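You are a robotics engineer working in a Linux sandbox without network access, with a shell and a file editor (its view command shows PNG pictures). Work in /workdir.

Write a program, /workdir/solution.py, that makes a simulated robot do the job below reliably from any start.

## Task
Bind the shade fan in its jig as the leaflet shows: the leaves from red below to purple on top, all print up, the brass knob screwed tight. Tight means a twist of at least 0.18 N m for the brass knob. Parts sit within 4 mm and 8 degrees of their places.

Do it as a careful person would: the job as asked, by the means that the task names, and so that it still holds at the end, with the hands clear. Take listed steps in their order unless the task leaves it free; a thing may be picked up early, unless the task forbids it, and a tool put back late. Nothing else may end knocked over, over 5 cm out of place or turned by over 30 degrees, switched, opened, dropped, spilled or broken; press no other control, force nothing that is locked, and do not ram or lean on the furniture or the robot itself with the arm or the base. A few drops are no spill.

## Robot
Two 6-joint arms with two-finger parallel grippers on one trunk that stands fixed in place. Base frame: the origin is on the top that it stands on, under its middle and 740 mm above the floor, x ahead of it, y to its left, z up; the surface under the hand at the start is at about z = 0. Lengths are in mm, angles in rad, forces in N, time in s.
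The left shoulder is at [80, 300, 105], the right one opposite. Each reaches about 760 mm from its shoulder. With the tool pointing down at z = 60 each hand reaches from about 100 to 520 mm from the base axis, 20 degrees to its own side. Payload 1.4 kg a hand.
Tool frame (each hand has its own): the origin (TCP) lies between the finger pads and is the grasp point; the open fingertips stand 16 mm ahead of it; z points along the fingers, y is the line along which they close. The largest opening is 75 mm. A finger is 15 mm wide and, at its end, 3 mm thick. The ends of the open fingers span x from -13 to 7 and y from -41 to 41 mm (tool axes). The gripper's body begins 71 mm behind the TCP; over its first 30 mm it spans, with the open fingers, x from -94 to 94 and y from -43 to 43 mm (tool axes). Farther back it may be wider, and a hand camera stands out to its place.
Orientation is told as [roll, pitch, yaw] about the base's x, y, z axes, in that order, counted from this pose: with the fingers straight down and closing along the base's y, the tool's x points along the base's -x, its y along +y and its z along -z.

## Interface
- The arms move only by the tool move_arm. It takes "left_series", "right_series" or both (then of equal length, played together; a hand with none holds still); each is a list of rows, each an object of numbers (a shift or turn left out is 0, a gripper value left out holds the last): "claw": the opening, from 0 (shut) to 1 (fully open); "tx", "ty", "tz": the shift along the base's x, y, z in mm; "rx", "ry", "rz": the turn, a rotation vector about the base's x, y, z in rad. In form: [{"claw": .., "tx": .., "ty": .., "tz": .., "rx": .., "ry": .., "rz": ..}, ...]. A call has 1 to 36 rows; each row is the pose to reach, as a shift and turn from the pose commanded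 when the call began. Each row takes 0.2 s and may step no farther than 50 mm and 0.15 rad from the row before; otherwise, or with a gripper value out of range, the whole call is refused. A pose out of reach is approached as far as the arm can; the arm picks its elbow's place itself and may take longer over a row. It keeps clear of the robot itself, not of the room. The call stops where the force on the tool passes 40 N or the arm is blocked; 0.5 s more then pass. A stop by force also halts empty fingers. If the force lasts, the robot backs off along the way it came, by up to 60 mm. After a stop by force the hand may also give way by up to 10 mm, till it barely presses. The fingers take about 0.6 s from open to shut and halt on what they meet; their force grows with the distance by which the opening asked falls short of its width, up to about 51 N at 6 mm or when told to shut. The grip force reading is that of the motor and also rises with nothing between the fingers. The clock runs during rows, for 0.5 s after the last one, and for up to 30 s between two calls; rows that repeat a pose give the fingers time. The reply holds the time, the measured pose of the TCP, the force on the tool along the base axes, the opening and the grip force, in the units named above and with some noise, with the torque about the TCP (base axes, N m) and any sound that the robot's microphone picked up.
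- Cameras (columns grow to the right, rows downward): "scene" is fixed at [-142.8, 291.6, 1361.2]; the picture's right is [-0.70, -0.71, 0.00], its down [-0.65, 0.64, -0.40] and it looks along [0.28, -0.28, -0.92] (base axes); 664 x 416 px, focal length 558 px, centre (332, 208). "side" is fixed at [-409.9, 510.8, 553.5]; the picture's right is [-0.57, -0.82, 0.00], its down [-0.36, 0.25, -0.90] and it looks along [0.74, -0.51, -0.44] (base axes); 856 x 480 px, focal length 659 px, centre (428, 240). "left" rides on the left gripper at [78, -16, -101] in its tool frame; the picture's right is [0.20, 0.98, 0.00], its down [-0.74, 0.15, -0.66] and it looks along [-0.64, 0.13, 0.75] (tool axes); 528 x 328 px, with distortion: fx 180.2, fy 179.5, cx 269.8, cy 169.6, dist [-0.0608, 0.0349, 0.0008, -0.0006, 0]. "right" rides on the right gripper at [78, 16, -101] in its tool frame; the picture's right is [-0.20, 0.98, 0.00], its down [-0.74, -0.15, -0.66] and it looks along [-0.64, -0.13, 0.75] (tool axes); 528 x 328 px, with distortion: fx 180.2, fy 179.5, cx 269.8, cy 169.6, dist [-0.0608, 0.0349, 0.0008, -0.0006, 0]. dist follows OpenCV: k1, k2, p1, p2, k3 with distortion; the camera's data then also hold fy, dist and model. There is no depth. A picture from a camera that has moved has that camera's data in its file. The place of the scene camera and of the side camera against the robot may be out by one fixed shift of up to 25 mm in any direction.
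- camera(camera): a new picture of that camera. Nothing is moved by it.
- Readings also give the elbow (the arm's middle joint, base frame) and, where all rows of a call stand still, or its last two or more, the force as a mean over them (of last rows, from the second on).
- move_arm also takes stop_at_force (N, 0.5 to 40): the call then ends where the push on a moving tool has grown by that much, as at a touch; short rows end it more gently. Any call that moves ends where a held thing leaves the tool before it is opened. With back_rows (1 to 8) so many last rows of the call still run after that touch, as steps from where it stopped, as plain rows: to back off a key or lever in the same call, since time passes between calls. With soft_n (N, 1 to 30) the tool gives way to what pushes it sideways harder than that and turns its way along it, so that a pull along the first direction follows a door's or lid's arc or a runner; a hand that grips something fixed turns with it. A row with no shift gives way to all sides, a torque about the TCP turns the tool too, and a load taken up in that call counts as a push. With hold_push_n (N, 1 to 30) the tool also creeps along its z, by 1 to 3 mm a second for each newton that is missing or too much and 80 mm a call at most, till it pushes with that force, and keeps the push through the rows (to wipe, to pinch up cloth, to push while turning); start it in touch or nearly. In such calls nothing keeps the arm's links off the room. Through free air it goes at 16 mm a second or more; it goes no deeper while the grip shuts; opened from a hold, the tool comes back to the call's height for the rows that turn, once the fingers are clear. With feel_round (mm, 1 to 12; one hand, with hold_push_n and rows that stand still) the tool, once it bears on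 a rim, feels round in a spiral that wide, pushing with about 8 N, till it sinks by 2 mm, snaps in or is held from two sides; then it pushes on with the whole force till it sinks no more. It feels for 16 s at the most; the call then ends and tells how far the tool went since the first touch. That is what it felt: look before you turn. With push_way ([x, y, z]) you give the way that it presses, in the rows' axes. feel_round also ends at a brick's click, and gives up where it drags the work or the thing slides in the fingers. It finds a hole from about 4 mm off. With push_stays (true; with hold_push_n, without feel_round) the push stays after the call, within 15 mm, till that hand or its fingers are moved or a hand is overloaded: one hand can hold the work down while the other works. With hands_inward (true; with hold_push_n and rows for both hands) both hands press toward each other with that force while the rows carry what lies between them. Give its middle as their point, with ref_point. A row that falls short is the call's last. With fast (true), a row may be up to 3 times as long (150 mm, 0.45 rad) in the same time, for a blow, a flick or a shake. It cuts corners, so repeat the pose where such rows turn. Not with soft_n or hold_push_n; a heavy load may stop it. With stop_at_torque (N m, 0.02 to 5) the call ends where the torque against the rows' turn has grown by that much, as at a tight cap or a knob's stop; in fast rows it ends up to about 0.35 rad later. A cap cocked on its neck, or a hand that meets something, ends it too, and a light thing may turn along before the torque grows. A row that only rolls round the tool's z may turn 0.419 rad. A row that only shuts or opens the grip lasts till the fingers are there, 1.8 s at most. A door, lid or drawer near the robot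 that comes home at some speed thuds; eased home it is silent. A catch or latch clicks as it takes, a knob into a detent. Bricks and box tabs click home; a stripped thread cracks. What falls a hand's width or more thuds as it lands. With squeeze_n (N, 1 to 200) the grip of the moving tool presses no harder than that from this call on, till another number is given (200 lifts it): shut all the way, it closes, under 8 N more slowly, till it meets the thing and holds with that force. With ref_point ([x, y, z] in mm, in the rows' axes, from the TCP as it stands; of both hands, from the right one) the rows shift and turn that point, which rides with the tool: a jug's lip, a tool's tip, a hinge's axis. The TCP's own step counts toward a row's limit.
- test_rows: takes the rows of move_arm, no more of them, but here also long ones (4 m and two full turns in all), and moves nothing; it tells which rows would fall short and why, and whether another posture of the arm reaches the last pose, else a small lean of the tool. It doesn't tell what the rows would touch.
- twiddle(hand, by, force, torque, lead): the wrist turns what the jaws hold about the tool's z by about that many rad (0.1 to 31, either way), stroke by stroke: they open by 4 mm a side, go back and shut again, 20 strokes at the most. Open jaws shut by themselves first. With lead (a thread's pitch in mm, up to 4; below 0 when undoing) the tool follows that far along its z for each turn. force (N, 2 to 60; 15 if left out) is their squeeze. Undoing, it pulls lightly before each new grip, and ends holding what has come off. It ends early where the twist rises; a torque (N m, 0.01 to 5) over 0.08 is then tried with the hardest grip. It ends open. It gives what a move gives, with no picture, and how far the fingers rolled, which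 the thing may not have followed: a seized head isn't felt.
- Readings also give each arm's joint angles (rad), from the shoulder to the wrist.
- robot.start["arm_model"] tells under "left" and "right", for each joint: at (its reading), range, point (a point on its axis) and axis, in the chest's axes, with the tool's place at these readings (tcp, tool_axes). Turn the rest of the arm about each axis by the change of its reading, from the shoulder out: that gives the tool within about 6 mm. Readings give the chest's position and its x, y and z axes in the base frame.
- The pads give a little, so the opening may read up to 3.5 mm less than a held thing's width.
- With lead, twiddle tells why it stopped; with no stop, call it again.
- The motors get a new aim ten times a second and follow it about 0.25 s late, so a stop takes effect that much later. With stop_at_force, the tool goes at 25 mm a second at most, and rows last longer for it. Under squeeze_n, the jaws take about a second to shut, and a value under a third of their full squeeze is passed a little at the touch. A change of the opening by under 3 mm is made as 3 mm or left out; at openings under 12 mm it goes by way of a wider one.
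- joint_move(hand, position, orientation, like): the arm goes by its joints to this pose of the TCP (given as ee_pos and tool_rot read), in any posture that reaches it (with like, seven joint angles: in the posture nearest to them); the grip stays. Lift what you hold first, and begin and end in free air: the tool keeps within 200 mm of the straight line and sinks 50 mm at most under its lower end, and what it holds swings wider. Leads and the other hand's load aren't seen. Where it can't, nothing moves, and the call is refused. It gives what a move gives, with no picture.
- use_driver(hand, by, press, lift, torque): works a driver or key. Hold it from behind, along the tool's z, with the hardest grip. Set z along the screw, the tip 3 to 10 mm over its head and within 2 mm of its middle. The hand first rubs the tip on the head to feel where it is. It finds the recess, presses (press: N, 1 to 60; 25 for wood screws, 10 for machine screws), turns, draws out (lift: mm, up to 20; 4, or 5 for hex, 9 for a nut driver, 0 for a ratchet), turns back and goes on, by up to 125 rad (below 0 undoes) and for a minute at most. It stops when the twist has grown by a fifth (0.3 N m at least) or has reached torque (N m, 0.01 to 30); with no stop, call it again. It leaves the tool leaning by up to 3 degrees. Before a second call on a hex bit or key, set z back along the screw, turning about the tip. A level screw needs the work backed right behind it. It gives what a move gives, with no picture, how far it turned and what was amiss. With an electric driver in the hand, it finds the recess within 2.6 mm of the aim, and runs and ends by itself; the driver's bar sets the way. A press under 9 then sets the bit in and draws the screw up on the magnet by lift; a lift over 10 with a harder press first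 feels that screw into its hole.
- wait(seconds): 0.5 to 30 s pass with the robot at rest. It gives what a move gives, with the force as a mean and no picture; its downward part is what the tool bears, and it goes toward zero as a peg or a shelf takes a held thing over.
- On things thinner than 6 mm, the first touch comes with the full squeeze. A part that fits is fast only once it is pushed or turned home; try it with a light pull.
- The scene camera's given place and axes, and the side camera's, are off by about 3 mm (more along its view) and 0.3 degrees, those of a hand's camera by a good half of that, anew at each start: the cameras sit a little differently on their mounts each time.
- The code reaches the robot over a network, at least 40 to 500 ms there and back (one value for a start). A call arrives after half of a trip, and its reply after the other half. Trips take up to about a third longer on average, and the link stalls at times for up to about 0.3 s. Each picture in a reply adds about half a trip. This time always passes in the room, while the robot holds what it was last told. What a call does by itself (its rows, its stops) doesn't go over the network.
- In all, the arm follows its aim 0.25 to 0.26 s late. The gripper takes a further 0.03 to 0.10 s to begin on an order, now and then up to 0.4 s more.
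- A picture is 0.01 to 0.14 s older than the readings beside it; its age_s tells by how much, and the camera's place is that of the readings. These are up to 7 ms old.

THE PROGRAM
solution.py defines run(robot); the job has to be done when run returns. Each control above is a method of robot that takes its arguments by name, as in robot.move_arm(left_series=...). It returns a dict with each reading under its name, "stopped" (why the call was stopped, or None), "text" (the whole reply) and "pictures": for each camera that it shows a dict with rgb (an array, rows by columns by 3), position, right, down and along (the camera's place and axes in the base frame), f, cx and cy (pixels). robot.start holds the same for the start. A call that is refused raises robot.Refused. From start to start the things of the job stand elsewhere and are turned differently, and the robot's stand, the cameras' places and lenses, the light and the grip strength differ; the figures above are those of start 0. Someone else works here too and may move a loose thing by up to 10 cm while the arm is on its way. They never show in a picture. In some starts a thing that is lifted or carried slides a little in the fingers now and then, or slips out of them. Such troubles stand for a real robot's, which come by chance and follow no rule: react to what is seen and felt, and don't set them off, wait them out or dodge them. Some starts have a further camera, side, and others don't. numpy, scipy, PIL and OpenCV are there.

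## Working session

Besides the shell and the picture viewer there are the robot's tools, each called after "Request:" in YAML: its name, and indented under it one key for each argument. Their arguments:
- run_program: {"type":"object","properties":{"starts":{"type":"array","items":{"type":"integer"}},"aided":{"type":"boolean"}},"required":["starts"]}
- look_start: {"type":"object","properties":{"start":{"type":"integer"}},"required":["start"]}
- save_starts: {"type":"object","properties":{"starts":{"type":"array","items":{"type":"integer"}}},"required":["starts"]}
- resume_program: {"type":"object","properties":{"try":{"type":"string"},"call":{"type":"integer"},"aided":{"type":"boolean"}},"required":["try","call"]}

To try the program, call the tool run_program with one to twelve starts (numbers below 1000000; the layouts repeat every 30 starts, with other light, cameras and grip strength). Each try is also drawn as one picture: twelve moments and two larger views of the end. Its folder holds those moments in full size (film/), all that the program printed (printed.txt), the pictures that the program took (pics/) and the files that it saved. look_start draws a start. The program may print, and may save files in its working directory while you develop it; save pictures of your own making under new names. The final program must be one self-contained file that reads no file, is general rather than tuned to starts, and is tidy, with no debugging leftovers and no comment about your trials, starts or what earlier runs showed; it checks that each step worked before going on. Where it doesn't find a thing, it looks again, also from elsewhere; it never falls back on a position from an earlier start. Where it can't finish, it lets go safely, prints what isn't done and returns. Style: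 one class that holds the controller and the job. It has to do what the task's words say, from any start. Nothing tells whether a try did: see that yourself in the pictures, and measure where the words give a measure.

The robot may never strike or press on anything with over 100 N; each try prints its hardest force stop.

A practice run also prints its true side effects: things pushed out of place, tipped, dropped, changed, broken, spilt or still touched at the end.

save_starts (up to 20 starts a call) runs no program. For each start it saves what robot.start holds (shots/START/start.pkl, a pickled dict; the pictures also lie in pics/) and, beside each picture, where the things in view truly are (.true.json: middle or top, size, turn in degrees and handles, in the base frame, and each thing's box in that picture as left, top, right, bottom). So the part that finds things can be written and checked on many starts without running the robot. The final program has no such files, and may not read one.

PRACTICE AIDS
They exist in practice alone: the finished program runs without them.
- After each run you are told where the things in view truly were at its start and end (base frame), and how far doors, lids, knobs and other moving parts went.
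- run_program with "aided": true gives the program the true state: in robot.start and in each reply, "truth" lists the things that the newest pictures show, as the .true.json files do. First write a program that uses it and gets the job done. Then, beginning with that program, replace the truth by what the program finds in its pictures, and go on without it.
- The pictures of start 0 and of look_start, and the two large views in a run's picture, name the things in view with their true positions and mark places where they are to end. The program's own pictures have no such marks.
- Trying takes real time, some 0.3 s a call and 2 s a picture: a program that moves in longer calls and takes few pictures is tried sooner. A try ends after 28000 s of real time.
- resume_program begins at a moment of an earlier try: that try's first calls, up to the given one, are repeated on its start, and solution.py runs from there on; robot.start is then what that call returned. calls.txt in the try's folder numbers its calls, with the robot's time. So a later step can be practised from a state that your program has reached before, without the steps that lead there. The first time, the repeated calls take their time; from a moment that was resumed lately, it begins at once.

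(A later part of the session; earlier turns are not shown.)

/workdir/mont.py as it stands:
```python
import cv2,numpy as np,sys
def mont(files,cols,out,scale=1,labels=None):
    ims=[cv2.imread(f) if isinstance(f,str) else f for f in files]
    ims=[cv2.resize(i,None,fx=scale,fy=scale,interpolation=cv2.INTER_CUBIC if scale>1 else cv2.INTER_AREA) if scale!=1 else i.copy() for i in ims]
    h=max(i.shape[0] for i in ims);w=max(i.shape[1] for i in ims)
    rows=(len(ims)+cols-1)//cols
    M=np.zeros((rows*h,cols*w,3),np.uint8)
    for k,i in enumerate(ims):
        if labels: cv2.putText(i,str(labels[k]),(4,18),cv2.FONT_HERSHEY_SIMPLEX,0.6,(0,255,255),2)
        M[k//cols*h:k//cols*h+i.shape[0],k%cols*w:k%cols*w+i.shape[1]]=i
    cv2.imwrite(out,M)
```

```bash
cd /workdir; cat src/c_find.py src/x_dev.py src/x_run.py lib.py build.sh
```

```text
# ---------------------------------------------------------------- searching a picture

CELL = 4
FAINTEST = {'orange': .2, 'yellow': .13, 'jig': .04, 'back cover': 0, 'front cover': -.2, 'knob': .05}


def plan_view(view, low, high, z):
    """The picture as a map of the level plane at this height: its colours, and which cells are seen."""
    x, y = np.meshgrid(np.arange(low[0], high[0], CELL), np.arange(low[1], high[1], CELL), indexing='ij')
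    points = np.stack([x, y, z + 0 * x], -1)
    uv = project(view, points)
    ahead = unit(points - view.pose[:3, 3]) @ view.pose[:3, 2] > .4
    return sample(view, uv), sees(view, uv) & ahead


def patch(x0, x1, y0, y1, across=2):
    along = round((x1 - x0) / 14) + 1
    return np.array([(x, y) for x in np.linspace(x0, x1, along) for y in np.linspace(y0, y1, across)])


def zones_of(name):
    """Where a thing shows its own colour, where that has ended, and where it bears white marks."""
    if name == 'knob':
        circle = ring(np.zeros(3), 1, 16)[:, :2]
        return np.split(8 * circle, 2), np.split(23 * circle, 8), []
    x, y = (107, 42) if name == 'jig' else (LENGTH / 2, WIDTH / 2)
    around = [patch(10 - x, x - 10, side, side, 1) for side in (y + 8, -y - 8)]
    around += [patch(end, end, 10 - y, y - 10, 3) for end in (x + 8, -x - 8)]
    if name == 'front cover':
        return ([patch(-52, -34, -12, 12, 3), patch(-74, -74, -12, 12), patch(72, 72, -12, 12, 3)], around,
                [patch(start, start + 16, -8, 8, 4) for start in (-16, 10, 36)])
    if name in ('jig', 'back cover'):
        return [patch(x * a, x * b, 9 - y, y - 9) for a, b in ((-.9, -.4), (-.25, .25), (.4, .9))], around, []
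    return ([patch(-72, -57, -13, 13), patch(-16, 20, -12, 12), patch(36, 72, -12, 12)], around,
            2 * [patch(-42, -33, -12, 12, 3)])


def candidates(view, name, low, high, z, count=4):
    """The level poses on this plane at which the picture looks most like the thing, each with a score up to 1."""
    pad = 32
    colours, seen = plan_view(view, np.array(low) - CELL * pad, np.array(high) + CELL * pad, z)
    own, white = tint(view, colours, name), tint(view, colours, 'back cover')
    light = np.log(((colours + 12) / view.grey).mean(2))
    if name == 'knob':
        own = own.clip(0) + .6 * light.clip(0)
    grain = np.sqrt(cv2.blur((light - cv2.blur(light, (3, 3))) ** 2, (2, 2)).clip(0))
    layers = np.float32([own, white, light, grain, np.ones_like(own)] * seen[None])
    rows, columns = np.array(own.shape) - 2 * pad
    inside, around, marks = zones_of(name)
    best, best_yaw = np.zeros((2, rows, columns), np.float32)
    for yaw in np.radians(np.arange(0, 1 if name == 'knob' else 360 if marks else 180, 5)):
        def means(zone):
            cells = np.round(zone @ turn(UP * yaw)[:2, :2].T / CELL).astype(int) + pad
            total = sum(layers[:, i:i + rows, j:j + columns] for i, j in cells)
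            share = np.where(total[4] > .4 * len(cells), total[4], np.nan)
            return SimpleNamespace(**dict(zip(('own', 'white', 'light', 'grain'), total[:4] / share)))

        parts, borders, prints = ([means(zone) for zone in zones] for zones in (inside, around, marks))
        body = np.fmax(parts[0].own, parts[-1].own)
        cues = [(part.own - FAINTEST.get(name, .08)) / .15 for part in parts]
        cues += [(body - border.own) / .17 for border in borders]
        if name == 'front cover':
            cues += [np.minimum((mark.grain - parts[0].grain) / .1, (mark.white + .2) / .15) for mark in prints]
            cues += [np.minimum((mark.light - parts[0].light) / .3, (mark.light + .3) / .3) for mark in prints]
        else:
            cues += [np.minimum(mark.white - parts[0].white, mark.white + .25) / .2 for mark in prints]
        if name == 'knob':
            cues += 2 * [1.3 - np.ptp([border.white for border in borders], axis=0) / .2]
        cues = np.nan_to_num(cues, nan=.25)
        score = np.exp(2 * np.log(cues.clip(.03, 1) + .02 * cues.clip(0, 3)).mean(0))
        best_yaw[score > best] = yaw
        best = np.maximum(best, score)
    found = []
    for _ in range(count):
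        i, j = np.unravel_index(best.argmax(), best.shape)
        place = level(low[0] + CELL * i, low[1] + CELL * j, z - TOPS.get(name, THICK), best_yaw[i, j])
        found.append((best[i, j], place))
        cv2.circle(best, (int(j), int(i)), 10, 0, -1)
    return found


def has_colour(view, name, T):
    """Whether the thing at this pose shows its own colour."""
    zone = np.concatenate(zones_of(name)[0])
    uv = project(view, apply(T, np.c_[zone, np.full(len(zone), TOPS.get(name, THICK))]))
    uv = uv[sees(view, uv)]
    if len(uv) < 3:
        return False
    colours = sample(view, uv[None])[0]
    own = tint(view, colours, name)
    if name == 'knob':
        own = np.maximum(own, tint(view, colours, 'back cover'))
    return np.percentile(own, 70) > (-.15 if 'cover' in name else .06)


def is_good(view, name, found):
    return found.share > .55 and found.score > (15 if name == 'knob' else 40) and has_colour(view, name, found.pose)


def recognise(view, name, shape, guess, reach=130):
    """Searches the picture round a guess for a thing, however it lies; gives its pose or None."""
    def starts():
        yield guess
        for z in (14, 42, 68)[:1 if name == 'jig' else 3]:
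            for score, T in candidates(view, name, guess[:2, 3] - reach, guess[:2, 3] + reach, z, 2):
                if score > .12:
                    yield T

    ends = [level(0, 0, 0, yaw) for yaw in ((0, np.pi) if name in ('jig', 'back cover') else (0,))]
    leans = [(.25, 0), (-.25, 0), (.5, 0), (-.5, 0), (0, .2), (0, -.2)] if name in PLATES else []
    best = None
    for T in starts():
        for roll, pitch in [(0, 0)] + leans:
            for end in ends:
                start = T @ end @ pose(turn([roll, pitch, 0]))
                found = fit(view, name, shape, start, (.08, .07, .08, 9, 9, 8), (16, 6, 2, 2))
                found = fit(view, name, shape, found.pose, (.08, .05, .04, 4, 4, 4), (6, 2, 2))
                if is_good(view, name, found) and -12 < found.pose[2, 3] < 80 and (not best or found.score > best.score):
                    best = found
            if best and best.share > .78:
                return best.pose
        if best and best.share > .65:
            break
    return best and best.pose


def occupied(view, low, high):
    """A map of where something other than the bare table shows, and of where the picture shows anything."""
    colours, seen = plan_view(view, low, high, 0)
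    colours = (colours + 12) / view.grey
    light = np.log(colours.mean(2))
    hue = cv2.blur(colours / colours.mean(2, keepdims=True), (2, 2))
    busy = (np.ptp(hue, axis=2) > .14) | (abs(light - cv2.medianBlur(np.float32(light), 5)) > .12)
    busy |= np.hypot(*np.gradient(light)) > .07
    _, labels, measures, _ = cv2.connectedComponentsWithStats(np.uint8(busy & seen))
    busy &= seen & (measures[labels, cv2.CC_STAT_AREA] > 20)
    disc = cv2.getStructuringElement(cv2.MORPH_ELLIPSE, (11, 11))
    return cv2.morphologyEx(np.uint8(busy), cv2.MORPH_CLOSE, disc) > 0, seen

import pickle,time
np.set_printoptions(suppress=True,linewidth=220,precision=1)
def six(T): return np.r_[T[:3,3],np.degrees(Rotation.from_matrix(T[:3,:3]).as_euler('xyz'))]
def overlay(view,fits,name=None,scale=2):
    im=view.image[:,:,::-1].astype(np.uint8)
    im=cv2.resize(im,None,fx=scale,fy=scale,interpolation=cv2.INTER_CUBIC)
    for f in fits:
        for p,h in zip(getattr(f,'uv',[]),getattr(f,'hits',[])):
            cv2.circle(im,tuple(np.round(((p+.5)*scale-.5)*8).astype(int)),8,(0,255,0) if h>.3 else (255,0,255),-1,cv2.LINE_AA,3)
    if name: cv2.imwrite(name,im)
    return im

import traceback,copy
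_fit=fit;DEV=None
def fit(view,name,shape,guess,spread,reaches=(12,5,2,2)):
    f=_fit(view,name,shape,guess,spread,reaches)
    if DEV is not None and hasattr(view,'d'):
        view.d['fits'].append(dict(name=name,guess=guess,spread=spread,reaches=reaches,pose=f.pose,score=f.score,share=f.share,uv=getattr(f,'uv',[]),hits=getattr(f,'hits',[])))
        DEV.note('      fit',name,f.pose,'d',inv(guess)@f.pose,'%.0f %.2f'%(f.score,f.share))
    return f
STATE=('aims','mounts','hand','parked','places','scene_shift','bare','clutter','layers','post','load','held','tried','bias')
class Dev(FanBinder):
    def __init__(s,robot):
        s.f=open('log.txt','w');s.rec=[];s.n=0;s.truth={};s.events=[];s.states={}
        outer=s
        class R:
            start=robot.start;Refused=robot.Refused
            def __getattr__(_,k):
                def f(**a):
                    outer.n+=1
                    r=getattr(robot,k)(**a)
                    if r.get('stopped'): outer.note('STOPPED',k,r['stopped'])
                    if k=='test_rows':
                        x=r.get(outer.hand+' hand would fall short')
                        if x: outer.note('   short',outer.hand,str(x)[:160])
                    else:
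                        x=[l for l in r['text'].split('\n') if not l.startswith(('left_','right_','chest','clock','taken','stopped'))]
                        if x and k!='camera': outer.note('TEXT',k,str(x)[:200])
                    if k=='camera':
                        outer.pic=r['pictures'][a['camera']]
                        outer.seen={t['name'].replace(' shade leaf','').replace('binding ','').replace('brass ',''):t for t in r.get('truth',[])};outer.truth.update(outer.seen)
                    return r
                return f
        if robot.start['clock']>0:
            st=pickle.load(open('/workdir/resume.pkl','rb'))
            s.robot,s.now=R(),robot.start;s.__dict__.update(st)
        else: super().__init__(R())
    def note(s,*w):
        print(s.n,'%.0f'%s.now['clock'],*[six(x) if getattr(x,'shape',0)==(4,4) else '%.2f'%x if isinstance(x,float) else x for x in w],file=s.f,flush=True)
    def tr(s,name):
        t=s.seen.get(name);return '' if not t else 'TRUE %s %s tilt %s z %s'%(t['centre'],t.get('yaw'),t.get('tilt'),t.get('foot_top_z'))
    def record(s,v,hand):
        v.d=dict(n=s.n,hand=hand,tool=getattr(v,'tool',None),pose=v.pose,opening=s.opening(),q={h:s.joints(h) for h in HANDS},layers=s.layers,load=s.load,held=s.held,fits=[],truth=s.seen,places=dict(s.places))
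        s.rec.append(v.d);return v
    def look(s): return s.record(super().look(),s.hand)
    def overview(s): return s.record(super().overview(),'scene')
    def explore(s):
        if s.clutter is None:
            super().explore();s.note('PLACES',s.scene_shift[:2,3],{k:tuple(np.round(six(T)[[0,1,5]]).astype(int).tolist()) for k,T in s.places.items()})
    def add(s,name):
        if name=='knob' or PLATES.index(name)>=s.layers: super().add(name)
    def locate(s,name):
        super().locate(name);s.note('LOCATED',name,s.hand,s.places[name],s.tr(name))
    def plan(s,name):
        g,d=super().plan(name);s.note('PLAN',name,s.hand,g,d);return g,d
    def take(s,name,grip):
        super().take(name,grip);s.note('TOOK',name,s.opening(),inv(grip)@s.held)
    def put_down(s):
        n=s.load;super().put_down();s.note('PUT',n,s.places[n]);s.events.append('put '+n)
    def survey(s,name,grip):
        super().survey(name,grip);s.note('  post',s.post)
    def watch(s):
        T=super().watch();s.note('  watch',s.load,apply(T,(0,0,0) if s.load=='knob' else HOLE)-s.post,T,'held',s.held,s.now[s.hand+'_ft_force']);return T
    def dip(s,depth,point=(0,0,0)):
        super().dip(depth,point);s.note('  DIP',depth,s.now[s.hand+'_ft_force'])
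    def thread(s):
        n=s.n;g=super().thread();s.note('THREADED',s.load,s.n-n);return g
    def check_plate(s,name,above):
        try: super().check_plate(name,above)
        finally: s.note('CHECK',name,inv(s.places['jig'])@s.places[name],s.tr(name))
    def knob_height(s,v,d):
        g=super().knob_height(v,d);s.note('KNOB',g,s.tr('knob'),s.tr('jig'));return g
    def twist(s):
        t=super().twist()
        if s.n!=getattr(s,'tn',0): s.tw.append(t);s.tn=s.n
        return t
    def tighten(s,route):
        s.tw=[];r=super().tighten(route);s.note('TIGHTEN',r,s.opening(),' '.join('%.2f'%t for t in s.tw));return r
    def fit_in(s,name):
        s.states[s.n]=copy.deepcopy({k:getattr(s,k) for k in STATE+('arms',)})
        s.note('BEGIN',name)
        try: return super().fit_in(name)
        except Exception as e:
            s.note('TROUBLE',name,repr(e),'@',[f.name for f in traceback.extract_tb(e.__traceback__)][2:]);s.events.append('%s: %s'%(name,str(e)[:50]));raise
    def recover(s):
        try: super().recover()
        except Exception as e: s.note('TROUBLE recover',repr(e));raise
def run(robot):
    global DEV
    s=DEV=Dev(robot)
    try: s.run()
    finally:
        pickle.dump(s.rec,open('rec.pkl','wb'));pickle.dump(s.states,open('states.pkl','wb'))
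        print('layers',s.layers,s.events[:6])
import pickle,glob,os
for _f in('a_geo','b_vis','c_find','x_dev'): exec(open(f'/workdir/src/{_f}.py').read())
from mont import mont
def rec(run): return {v.n:v for v in pickle.load(open(glob.glob(f'/workdir/runs/{run}/rec.pkl')[0],'rb'))}
def rect(v,T,x0,x1,y0,y1,z,k=6,gamma=1):
    X,Y=np.meshgrid(np.arange(x0,x1,1/k),np.arange(y1,y0,-1/k))
    im=sample(v,project(v,apply(T,np.stack([X,Y,0*X+z],-1))))
    im=(255*(im/255)**gamma).astype(np.uint8)[:,:,::-1].copy()
    for x in range(int(x0)//10*10+10,int(x1),10):
        cv2.line(im,(int((x-x0)*k),0),(int((x-x0)*k),6 if x else 14),(255,0,0))
    for y in range(int(y0)//10*10+10,int(y1),10):
        cv2.line(im,(0,int((y1-y)*k)),(6 if y else 14,int((y1-y)*k)),(255,0,0))
    return im
if os.path.exists('/workdir/v/a.png'): os.remove('/workdir/v/a.png')
from dev import load
def recs(run):
    R=pickle.load(open(f'/workdir/runs/{run}/rec.pkl','rb'))
    fs=sorted(f for f in glob.glob(f'/workdir/runs/{run}/pics/*.png') if '/000_' not in f)
    fs.sort(key=lambda f:int(f.split('/')[-1].split('_')[0]))
    for d,f in zip(R[::-1],fs[::-1]): d['file']=f
    return R
def view_of(run,d,mask=True):
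    p=load(d['file']);v=make_view(p);v.tool=d.get('tool');v.d=d
    if mask and d.get('hand') in('left','right'): cover_gripper(v,v.tool,d['opening'])
    return v
def show(run,ns,box=(150,0,400,230),cols=4,scale=1.6,dots=True,gamma=.8):
    D={d['n']:d for d in recs(run)};ims=[]
    for n in ns:
        v=view_of(run,D[n]);v.image=255*(v.image/255)**gamma
        im=overlay(v,[SimpleNamespace(**f) for f in D[n]['fits']] if dots else [],scale=scale)
        ims.append(im[int(box[1]*scale):int(box[3]*scale),int(box[0]*scale):int(box[2]*scale)])
    mont(ims,cols,'/workdir/v/a.png',labels=ns)

def nm(t): return {'binding jig':'jig','brass knob':'knob'}.get(t['name'],t['name'].replace(' shade leaf',''))
NAMES=['jig','back cover','red','orange','yellow','green','teal','blue','purple','front cover','knob']
cd /workdir; cat src/a_geo.py src/b_vis.py $(ls src/c_find.py 2>/dev/null) src/d_job.py src/x_dev.py src/x_run.py > solution.py; python3 -c "import solution"
```

```bash
cd /workdir; for s in 5 7; do echo == $s; grep -E "TROUBLE|PLAN|short|CHECK|PUT|THREADED|KNOB|LOCATED|PLACES|STOPPED|TEXT" runs/015_start$s/log.txt | cut -c1-260 | tail -32; done
```

```text
== 5
287 371    short right row 6 (row 6: joint 6 at its end (1 is at the shoulder); short by 44.0 mm and 3.927 rad; another posture of the arm reaches the last pose)
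288 371    short right row 6 (row 6: joint 6 at its end (1 is at the shoulder); short by 44.0 mm and 3.997 rad; another posture of the arm reaches the last pose)
289 371    short left row 6 (row 6: joint 6 at its end (1 is at the shoulder); short by 80.0 mm and 3.368 rad; another posture of the arm reaches the last pose)
290 371    short left row 6 (row 6: joint 6 at its end (1 is at the shoulder); short by 89.0 mm and 3.351 rad; another posture of the arm reaches the last pose)
291 371    short left row 6 (row 6: joint 6 at its end (1 is at the shoulder); short by 81.0 mm and 3.368 rad; another posture of the arm reaches the last pose)
292 371    short left row 6 (row 6: joint 6 at its end (1 is at the shoulder); short by 89.0 mm and 3.334 rad; another posture of the arm reaches the last pose)
293 371    short left row 6 (row 6: joint 6 at its end (1 is at the shoulder); short by 52.0 mm and 3.543 rad; another posture of the arm reaches the last pose)
294 371    short left row 6 (row 6: joint 6 at its end (1 is at the shoulder); short by 71.0 mm and 3.456 rad; another posture of the arm reaches the last pose)
295 371    short right row 6 (row 6: joint 6 at its end (1 is at the shoulder); short by 45.0 mm and 3.91 rad; another posture of the arm reaches the last pose)
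296 371    short left row 6 (row 6: joint 6 at its end (1 is at the shoulder); short by 89.0 mm and 3.386 rad; another posture of the arm reaches the last pose)
297 371    short right row 6 (row 6: joint 6 at its end (1 is at the shoulder); short by 45.0 mm and 3.892 rad; another posture of the arm reaches the last pose)
298 371    short right row 6 (row 6: joint 6 at its end (1 is at the shoulder); short by 126.0 mm and 3.63 rad; another posture of the arm reaches the last pose)
299 371    short left row 6 (row 6: joint 6 at its end (1 is at the shoulder); short by 82.0 mm and 3.386 rad; another posture of the arm reaches the last pose)
300 371    short left row 6 (row 6: joint 6 at its end (1 is at the shoulder); short by 61.0 mm and 3.578 rad; another posture of the arm reaches the last pose)
301 371    short right row 6 (row 6: joint 6 at its end (1 is at the shoulder); short by 126.0 mm and 3.648 rad; another posture of the arm reaches the last pose)
302 371    short left row 7 (row 7: joint 6 at its end (1 is at the shoulder); short by 44.0 mm and 3.648 rad; another posture of the arm reaches the last pose)
303 371    short right row 6 (row 6: joint 6 at its end (1 is at the shoulder); short by 45.0 mm and 3.91 rad; another posture of the arm reaches the last pose)
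304 371    short left row 6 (row 6: joint 6 at its end (1 is at the shoulder); short by 105.0 mm and 3.421 rad; another posture of the arm reaches the last pose)
305 371    short right row 6 (row 6: joint 6 at its end (1 is at the shoulder); short by 126.0 mm and 3.665 rad; another posture of the arm reaches the last pose)
306 371    short left row 6 (row 6: joint 6 at its end (1 is at the shoulder); short by 104.0 mm and 3.403 rad; another posture of the arm reaches the last pose)
307 371    short right row 6 (row 6: joint 6 at its end (1 is at the shoulder); short by 48.0 mm and 3.927 rad; another posture of the arm reaches the last pose)
308 371    short left row 6 (row 6: joint 6 at its end (1 is at the shoulder); short by 105.0 mm and 3.421 rad; another posture of the arm reaches the last pose)
309 371    short left row 6 (row 6: joint 6 at its end (1 is at the shoulder); short by 87.0 mm and 3.421 rad; another posture of the arm reaches the last pose)
310 371    short right row 6 (row 6: joint 6 at its end (1 is at the shoulder); short by 125.0 mm and 3.683 rad; another posture of the arm reaches the last pose)
311 371    short right row 7 (row 7: joint 6 at its end (1 is at the shoulder); short by 43.0 mm and 3.875 rad; another posture of the arm reaches the last pose)
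312 371    short right row 6 (row 6: joint 6 at its end (1 is at the shoulder); short by 47.0 mm and 3.944 rad; another posture of the arm reaches the last pose)
313 371    short right row 6 (row 6: joint 6 at its end (1 is at the shoulder); short by 48.0 mm and 3.927 rad; another posture of the arm reaches the last pose)
314 371    short left row 6 (row 6: joint 6 at its end (1 is at the shoulder); short by 88.0 mm and 3.421 rad; another posture of the arm reaches the last pose)
314 371 TROUBLE teal LookupError('the teal is out of reach') @ ['plan', 'plan']
315 371 TEXT move_arm ["left joints allow a turn about the tool's z of: [2.094, -2.094]"]
316 376 TEXT move_arm ["left joints allow a turn about the tool's z of: [2.094, -2.094]"]
317 378 TEXT move_arm ["left joints allow a turn about the tool's z of: [2.094, -2.094]"]
== 7
296 518    short right row 6, 7, 8, 9, 10 (row 6: joint 6 at its end (1 is at the shoulder); short by 54.0 mm and 2.95 rad; another posture of the arm reaches the last pose)
297 518    short right row 7, 8, 9, 10, 11 (row 7: joint 6 at its end (1 is at the shoulder); short by 18.0 mm and 3.089 rad; another posture of the arm reaches the last pose)
298 518    short left row 6 (row 6: joint 6 at its end (1 is at the shoulder); short by 148.0 mm and 3.386 rad; another posture of the arm reaches the last pose)
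299 518    short left row 7 (row 7: joint 4, 6 at its end (1 is at the shoulder); short by 81.0 mm and 3.526 rad; another posture of the arm reaches the last pose)
300 518    short left row 7 (row 7: joint 6 at its end (1 is at the shoulder); short by 81.0 mm and 3.543 rad; another posture of the arm reaches the last pose)
301 518    short right row 6, 7 (row 6: joint 6 at its end (1 is at the shoulder); short by 47.0 mm and 2.827 rad; another posture of the arm reaches the last pose)
302 518    short right row 6, 7 (row 6: joint 6 at its end (1 is at the shoulder); short by 44.0 mm and 3.089 rad; another posture of the arm reaches the last pose)
303 518    short left row 6 (row 6: joint 6 at its end (1 is at the shoulder); short by 148.0 mm and 3.403 rad; another posture of the arm reaches the last pose)
304 518    short right row 6, 7 (row 6: joint 6 at its end (1 is at the shoulder); short by 62.0 mm and 3.019 rad; another posture of the arm reaches the last pose)
305 518    short right row 7, 8 (row 7: joint 6 at its end (1 is at the shoulder); short by 16.0 mm and 2.985 rad; another posture of the arm reaches the last pose)
306 518    short right row 6, 7 (row 6: joint 6 at its end (1 is at the shoulder); short by 47.0 mm and 2.827 rad; another posture of the arm reaches the last pose)
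307 518    short right row 6, 7 (row 6: joint 6 at its end (1 is at the shoulder); short by 44.0 mm and 3.089 rad; another posture of the arm reaches the last pose)
308 518    short right row 6, 7 (row 6: joint 6 at its end (1 is at the shoulder); short by 54.0 mm and 2.95 rad; another posture of the arm reaches the last pose)
309 518    short left row 6 (row 6: joint 6 at its end (1 is at the shoulder); short by 165.0 mm and 3.386 rad; another posture of the arm reaches the last pose)
310 518    short right row 7, 8 (row 7: joint 6 at its end (1 is at the shoulder); short by 19.0 mm and 3.194 rad; another posture of the arm reaches the last pose)
311 518    short right row 7, 8 (row 7: joint 6 at its end (1 is at the shoulder); short by 16.0 mm and 2.985 rad; another posture of the arm reaches the last pose)
312 518    short right row 6, 7 (row 6: joint 6 at its end (1 is at the shoulder); short by 41.0 mm and 2.967 rad; another posture of the arm reaches the last pose)
313 518    short right row 6, 7 (row 6: joint 6 at its end (1 is at the shoulder); short by 47.0 mm and 2.827 rad; another posture of the arm reaches the last pose)
314 518    short right row 6, 7 (row 6: joint 6 at its end (1 is at the shoulder); short by 44.0 mm and 3.089 rad; another posture of the arm reaches the last pose)
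315 518    short right row 6, 7 (row 6: joint 6 at its end (1 is at the shoulder); short by 40.0 mm and 3.002 rad; another posture of the arm reaches the last pose)
316 518    short right row 6, 7 (row 6: joint 6 at its end (1 is at the shoulder); short by 18.0 mm and 3.194 rad; another posture of the arm reaches the last pose)
317 518    short right row 6, 7 (row 6: joint 6 at its end (1 is at the shoulder); short by 15.0 mm and 2.985 rad; another posture of the arm reaches the last pose)
318 518    short right row 6, 7 (row 6: joint 4, 6 at its end (1 is at the shoulder); short by 52.0 mm and 2.897 rad; another posture of the arm reaches the last pose)
319 518    short right row 6, 7 (row 6: joint 6 at its end (1 is at the shoulder); short by 40.0 mm and 3.002 rad; another posture of the arm reaches the last pose)
320 518    short right row 6, 7 (row 6: joint 6 at its end (1 is at the shoulder); short by 18.0 mm and 3.194 rad; another posture of the arm reaches the last pose)
321 518    short right row 6, 7 (row 6: joint 6 at its end (1 is at the shoulder); short by 26.0 mm and 2.932 rad; another posture of the arm reaches the last pose)
322 518    short right row 6, 7 (row 6: joint 6 at its end (1 is at the shoulder); short by 17.0 mm and 3.089 rad; another posture of the arm reaches the last pose)
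323 518    short right row 6, 7 (row 6: joint 6 at its end (1 is at the shoulder); short by 35.0 mm and 3.124 rad; another posture of the arm reaches the last pose)
323 518 TROUBLE yellow LookupError('the yellow is out of reach') @ ['plan', 'plan']
324 518 TEXT move_arm ["right joints allow a turn about the tool's z of: [2.094, -2.094]"]
325 536 TEXT move_arm ["right joints allow a turn about the tool's z of: [2.094, -2.094]"]
326 537 TEXT move_arm ["right joints allow a turn about the tool's z of: [2.094, -2.094]"]
```

```bash
cd /workdir; for s in 5 7; do echo == $s; grep -E "TROUBLE|PLAN|CHECK|PUT|THREADED|KNOB|LOCATED|PLACES|STOPPED|TOOK" runs/015_start$s/log.txt | cut -c1-220 | tail -32; done; grep -E "short" runs/015_start5/log.txt | head -5 | cut -c1-200;  grep -E "short" runs/015_start7/log.txt | head -5 | cut -c1-200
```

```text
== 5
6 23 LOCATED jig right [ 304.1 -172.1   -0.     0.6   -1.2  -87.2] TRUE [305.0, -170.0, 32.0] -90.0 tilt 0 z [0.0, 64.0]
6 23 PLACES [ 8.1 -0.1] {'red': (368, 40, -95), 'orange': (340, -452, -90), 'yellow': (192, -448, -90), 'green': (292, 48, -95), 'teal': (144, 64, -95), 'blue': (268, -448, -95), 'purple': (416, -448, -90), 'jig': (304, 
9 25 LOCATED back cover right [ 184.5 -129.8   -0.9    2.7   -0.  -124.4] TRUE [182.0, -127.0, 22.0] 53.0 tilt 0 z [0.0, 45.0]
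10 25 PLAN back cover right [-64.4   0.   37.  180.    0.   -0. ] True
21 39 TROUBLE back cover RuntimeError('the fingers missed the back cover') @ ['take', 'take']
27 45 LOCATED jig right [ 303.5 -172.6    0.     0.2   -1.2  -87.3] TRUE [305.0, -170.0, 32.0] -90.0 tilt 0 z [0.0, 64.0]
30 47 LOCATED back cover right [ 182.9 -128.9    0.    -0.6    0.6   55.6] TRUE [182.0, -127.0, 22.0] 53.0 tilt 0 z [0.0, 45.0]
31 47 PLAN back cover right [-64.4   0.   37.  180.    0.  -75. ] True
44 69 TOOK back cover 4.60 [-3.  -2.4  0.6 -0.6  3.3  0.4]
57 87 CHECK back cover [ 0.8  0.9 20.8 -4.4 -0.   0.4] TRUE [305.0, -170.0, 44.0] -90.0 tilt 0 z [22.0, 67.0]
60 89 LOCATED red right [360.1  49.8  13.7   0.2  -0.6 -94.3] TRUE [362.0, 50.0, 16.0] -97.0 tilt 0 z [14.0, 18.0]
61 89 PLAN red right [  2.8  -0.   11.  180.    5.   -0. ] True
77 111 TOOK red 41.20 [ 1.  -1.8 -2.5  0.2 -0.7  0.1]
91 129 THREADED red 14
96 135 CHECK red [ 0.5 -0.5 24.   0.   0.4  0. ] TRUE [304.0, -171.0, 28.0] -90.0 tilt 0 z [26.0, 30.0]
100 142 LOCATED orange right [ 330.5 -439.    13.9   -1.6    1.   -86.9] TRUE [336.0, -439.0, 16.0] -90.0 tilt 0 z [14.0, 18.0]
101 142 PLAN orange right [-18.4   0.   10.9 180.  -10.  180. ] True
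117 163 TOOK orange 41.20 [ 0.4 -1.6 -0.3  1.5 -0.2 -0.2]
131 181 THREADED orange 14
136 186 CHECK orange [ 1.6 -0.6 29.8  0.7  1.1 -0.2] TRUE [305.0, -171.0, 32.0] -90.0 tilt 0 z [30.0, 34.0]
140 192 LOCATED yellow right [ 182.7 -435.4   12.5   -0.3    0.   -86.1] TRUE [188.0, -437.0, 16.0] -89.0 tilt 0 z [14.0, 18.0]
141 192 PLAN yellow right [-18.4   0.   10.9 180.  -10.  180. ] True
157 212 TOOK yellow 41.20 [ 1.1 -1.7  0.2  1.   0.3 -0.1]
187 250 THREADED yellow 30
192 256 CHECK yellow [ 2.2 -0.4 32.5 -0.3  0.7  0.2] TRUE [305.0, -172.0, 36.0] -90.0 tilt 0 z [34.0, 38.0]
196 262 LOCATED green right [287.2  56.3  15.9  -0.2  -0.6 -92.2] TRUE [288.0, 58.0, 16.0] -95.0 tilt 0 z [14.0, 18.0]
197 262 PLAN green right [  2.   0.  11. 180.   0.  -0.] True
213 283 TOOK green 41.20 [ 1.5 -1.9  0.9 -0.1 -0.4  0.1]
263 345 THREADED green 50
268 350 CHECK green [ 1.5 -0.7 36.1 -0.3  0.4  0.6] TRUE [304.0, -172.0, 40.0] -89.0 tilt 0 z [38.0, 42.0]
273 364 LOCATED teal left [124.8  28.4  16.2   2.6  -6.3 -96.3] TRUE [141.0, 73.0, 16.0] -94.0 tilt 0 z [14.0, 18.0]
314 371 TROUBLE teal LookupError('the teal is out of reach') @ ['plan', 'plan']
== 7
24 58 TOOK back cover 4.40 [ 0.7 -1.2  2.5  1.5 -2.7  4.5]
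44 95 CHECK back cover [-0.9 -0.1 22.  -0.8 -0.1  0.3] TRUE [255.0, -169.0, 44.0] -90.0 tilt 0 z [22.0, 67.0]
48 110 LOCATED red left [357.6 146.3  13.4   1.8   1.2 -73.2] TRUE [354.0, 146.0, 16.0] -75.0 tilt 0 z [14.0, 18.0]
49 110 PLAN red left [-23.1   0.   10.5 180.   20.  180. ] True
65 136 TOOK red 41.20 [ 2.3 -2.  -0.2 -0.2  0.4 -1. ]
89 177 THREADED red 24
94 184 CHECK red [ 0.7  0.4 24.3 -0.4  0.7  0. ] TRUE [255.0, -170.0, 28.0] -90.0 tilt 0 z [26.0, 30.0]
100 201 LOCATED orange right [ 295.4 -433.7   15.2   -1.9    3.3  -85.3] TRUE [293.0, -444.0, 16.0] -80.0 tilt 0 z [14.0, 18.0]
101 201 PLAN orange right [-18.4   0.   10.9 180.  -10.  180. ] True
116 227 TOOK orange 41.20 [ 2.4 -0.6  1.1  1.7  0.2  0.7]
124 239 PUT orange [ 294.2 -439.7   15.2   -2.     2.7  -86.2]
127 243 LOCATED orange right [ 295.4 -435.4   15.1   -1.8    3.2  -85.2] TRUE [294.0, -445.0, 16.0] -81.0 tilt 0 z [14.0, 18.0]
128 243 PLAN orange right [  0.4   0.   10.9 180.  -10.   -0. ] True
144 272 TOOK orange 41.20 [-2.3 -0.9  1.2 -0.3 -0.7  0.1]
154 288 THREADED orange 10
159 295 CHECK orange [ 0.5  0.4 28.4  0.1  0.4  0.3] TRUE [255.0, -170.0, 32.0] -90.0 tilt 0 z [30.0, 34.0]
172 330 LOCATED yellow right [ 249.7 -172.4   29.2   -4.8    1.4  -94.9] TRUE [147.0, -466.0, 16.0] -79.0 tilt 0 z [14.0, 18.0]
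173 330 PLAN yellow right [  2.   0.  11. 180.   0.  -0.] True
189 358 TOOK yellow 41.50 [ 0.7 -0.9  1.4  0.1 -0.1 -0.3]
207 392 THREADED yellow 18
214 402 CHECK yellow [-0.5  0.1 28.2 -0.1  0.  -0.6] TRUE [147.0, -466.0, 16.0] -79.0 tilt 0 z [14.0, 18.0]
214 402 TROUBLE yellow RuntimeError('the yellow does not lie right') @ ['check_plate', 'check_plate']
220 410 LOCATED jig right [ 248.6 -170.3   -0.3   -2.1    1.2  -95.3] TRUE [255.0, -170.0, 32.0] -90.0 tilt 0 z [0.0, 64.0]
223 412 LOCATED yellow right [ 249.9 -171.1   29.4   -3.5    1.4  -95.7] TRUE [147.0, -466.0, 16.0] -79.0 tilt 0 z [14.0, 18.0]
224 412 PLAN yellow right [  4.3  -0.   10.7 180.   15.   -0. ] True
240 440 TOOK yellow 41.60 [ 0.  -0.7  1.   0.4  0.1  0.7]
266 487 THREADED yellow 26
273 497 CHECK yellow [ 0.7 -0.  29.1  0.3  0.2 -0.7] TRUE [147.0, -466.0, 16.0] -79.0 tilt 0 z [14.0, 18.0]
273 497 TROUBLE yellow RuntimeError('the yellow does not lie right') @ ['check_plate', 'check_plate']
279 505 LOCATED jig right [ 247.  -169.6    0.1   -2.3    1.3  -95. ] TRUE [255.0, -170.0, 32.0] -90.0 tilt 0 z [0.0, 64.0]
282 507 LOCATED yellow right [ 248.7 -172.4   29.3   -4.1    1.2  -95.8] TRUE [147.0, -466.0, 16.0] -79.0 tilt 0 z [14.0, 18.0]
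323 518 TROUBLE yellow LookupError('the yellow is out of reach') @ ['plan', 'plan']
275 371    short right row 6 (row 6: joint 6 at its end (1 is at the shoulder); short by 45.0 mm and 3.91 rad; another posture of the arm reaches the last pose)
276 371    short right row 6 (row 6: joint 6 at its end (1 is at the shoulder); short by 45.0 mm and 3.892 rad; another posture of the arm reaches the last pose)
277 371    short left row 6 (row 6: joint 6 at its end (1 is at the shoulder); short by 61.0 mm and 3.578 rad; another posture of the arm reaches the last pose)
278 371    short right row 6 (row 6: joint 6 at its end (1 is at the shoulder); short by 126.0 mm and 3.63 rad; another posture of the arm reaches the last pose)
279 371    short left row 7 (row 7: joint 6 at its end (1 is at the shoulder); short by 44.0 mm and 3.648 rad; another posture of the arm reaches the last pose)
284 518    short left row 7 (row 7: joint 6 at its end (1 is at the shoulder); short by 81.0 mm and 3.543 rad; another posture of the arm reaches the last pose)
285 518    short left row 6 (row 6: joint 6 at its end (1 is at the shoulder); short by 148.0 mm and 3.386 rad; another posture of the arm reaches the last pose)
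286 518    short left row 6 (row 6: joint 6 at its end (1 is at the shoulder); short by 148.0 mm and 3.403 rad; another posture of the arm reaches the last pose)
287 518    short left row 6 (row 6: joint 6 at its end (1 is at the shoulder); short by 165.0 mm and 3.386 rad; another posture of the arm reaches the last pose)
288 518    short right row 6, 7, 8, 9, 10 (row 6: joint 6 at its end (1 is at the shoulder); short by 54.0 mm and 2.95 rad; another posture of the arm reaches the last pose)
```

```bash
cd /workdir; grep PLACES runs/015_start7/log.txt; awk '$1>=159 && $1<=172' runs/015_start7/log.txt | grep -v " fit " | cut -c1-200;  awk '$1>=159 && $1<=172' runs/015_start7/log.txt | grep " fit " | awk '{print $1}' | uniq -c; awk '$1>=268 && $1<=273' runs/015_start5/log.txt | cut -c1-200 | tail -30
```

```text
6 24 PLACES [ 2.8 -2.4] {'red': (351, 154, -75), 'orange': (291, -442, -80), 'green': (279, 130, -75), 'teal': (139, 90, -70), 'blue': (223, -458, -75), 'purple': (363, -430, -85), 'jig': (247, -170, -95), 'front cover': (207, 110, -80), 'back cover': (359, -134, 90), 'knob': (139, -190, 0)}
159 295 CHECK orange [ 0.5  0.4 28.4  0.1  0.4  0.3] TRUE [255.0, -170.0, 32.0] -90.0 tilt 0 z [30.0, 34.0]
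159 295 BEGIN yellow
160 295 TEXT move_arm ["right joints allow a turn about the tool's z of: [2.967, -1.222]"]
161 297 TEXT move_arm ["right joints allow a turn about the tool's z of: [2.094, -2.094]"]
164 304 TEXT move_arm ["left joints allow a turn about the tool's z of: [2.094, -2.094]"]
166 311 TEXT move_arm ["left joints allow a turn about the tool's z of: [2.094, -2.094]"]
168 320 TEXT move_arm ["right joints allow a turn about the tool's z of: [2.094, -2.094]"]
171 326 TEXT move_arm ["right joints allow a turn about the tool's z of: [2.094, -2.094]"]
172 330 LOCATED yellow right [ 249.7 -172.4   29.2   -4.8    1.4  -94.9] TRUE [147.0, -466.0, 16.0] -79.0 tilt 0 z [14.0, 18.0]
      2 159
     98 165
     28 169
     98 172
268 350       fit jig [ 304.9 -171.3    0.5   -0.3   -0.6  -87.1] d [-0.6 -0.3 -0.6  0.2  0.  -0.1] 210 0.83
268 350       fit green [ 304.4 -172.5   36.6   -0.6   -0.2  -86.5] d [ 1.5 -0.7 -1.9 -0.3  0.4  0.6] 237 0.89
268 350 CHECK green [ 1.5 -0.7 36.1 -0.3  0.4  0.6] TRUE [304.0, -172.0, 40.0] -89.0 tilt 0 z [38.0, 42.0]
268 350 BEGIN teal
269 350 TEXT move_arm ["right joints allow a turn about the tool's z of: [3.316, -1.047]"]
270 352 TEXT move_arm ["right joints allow a turn about the tool's z of: [2.094, -2.094]"]
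272 358 TEXT move_arm ["left joints allow a turn about the tool's z of: [2.094, -2.094]"]
273 364       fit teal [128.3  59.5  12.1   2.4  -4.6 -96.1] d [  5.8 -15.3   2.1   2.4  -4.6  -1.1] 115 0.45
273 364       fit teal [128.4  59.4  11.8   3.4  -5.2 -96.2] d [ 0.   0.  -0.3  1.  -0.6 -0. ] 116 0.45
273 364       fit teal [129.5  66.2  11.6  13.9  -4.7 -96.2] d [ -1.  -13.8   5.2  -0.5  -4.8   0. ] 106 0.40
273 364       fit teal [129.5  66.   11.3  13.4  -5.7 -96.3] d [ 0.2 -0.1 -0.3 -0.5 -1.   0.1] 106 0.41
273 364       fit teal [128.   59.7  14.2  -5.   -4.3 -96.2] d [  5.6 -16.2   0.2   9.3  -3.9  -2.2] 110 0.43
273 364       fit teal [128.2  59.5  12.5  -0.3  -5.  -96.2] d [ 0.   0.4 -1.6  4.7 -0.7 -0.1] 114 0.44
273 364       fit teal [129.6  69.4  13.6  21.8  -4.7 -96.1] d [ -4.2 -11.4  10.4  -6.9  -4.6   1.3] 98 0.37
273 364       fit teal [129.8  69.2  11.7  17.6  -5.4 -96.2] d [ 0.  -0.5 -1.9 -4.3 -0.8  0.2] 100 0.38
273 364       fit teal [126.4  60.5  25.3 -17.3  -3.8 -96.1] d [  5.  -22.5   5.2  11.4  -2.8  -2.8] 99 0.40
273 364       fit teal [126.7  60.3  23.6 -15.5  -4.5 -96.2] d [ 0.   0.7 -1.5  1.8 -0.6 -0.3] 100 0.40
273 364       fit teal [128.2  59.7  13.1   2.5  -2.2 -95.9] d [  4.9 -15.4   4.2   2.6 -13.7  -0.9] 113 0.44
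273 364       fit teal [128.3  59.5  12.3   3.3  -4.5 -96.1] d [ 0.1  0.1 -0.8  0.9 -2.3 -0.1] 116 0.45
273 364       fit teal [129.2  65.7  10.6   1.8  -7.4 -96.6] d [ -0.4 -15.    0.7   1.5   4.1  -1.6] 107 0.41
273 364       fit teal [129.1  65.7  10.9   2.2  -6.9 -96.5] d [ 0.  -0.   0.3  0.4  0.4  0.1] 107 0.41
273 364       fit teal [124.8  28.4  16.3   2.7  -6.1 -96.3] d [ 5.5 -5.3  6.3  2.7 -6.1 -6.3] 196 0.86
273 364       fit teal [124.8  28.4  16.2   2.6  -6.3 -96.3] d [ 0.  -0.  -0.  -0.1 -0.2 -0. ] 196 0.86
273 364 LOCATED teal left [124.8  28.4  16.2   2.6  -6.3 -96.3] TRUE [141.0, 73.0, 16.0] -94.0 tilt 0 z [14.0, 18.0]
```

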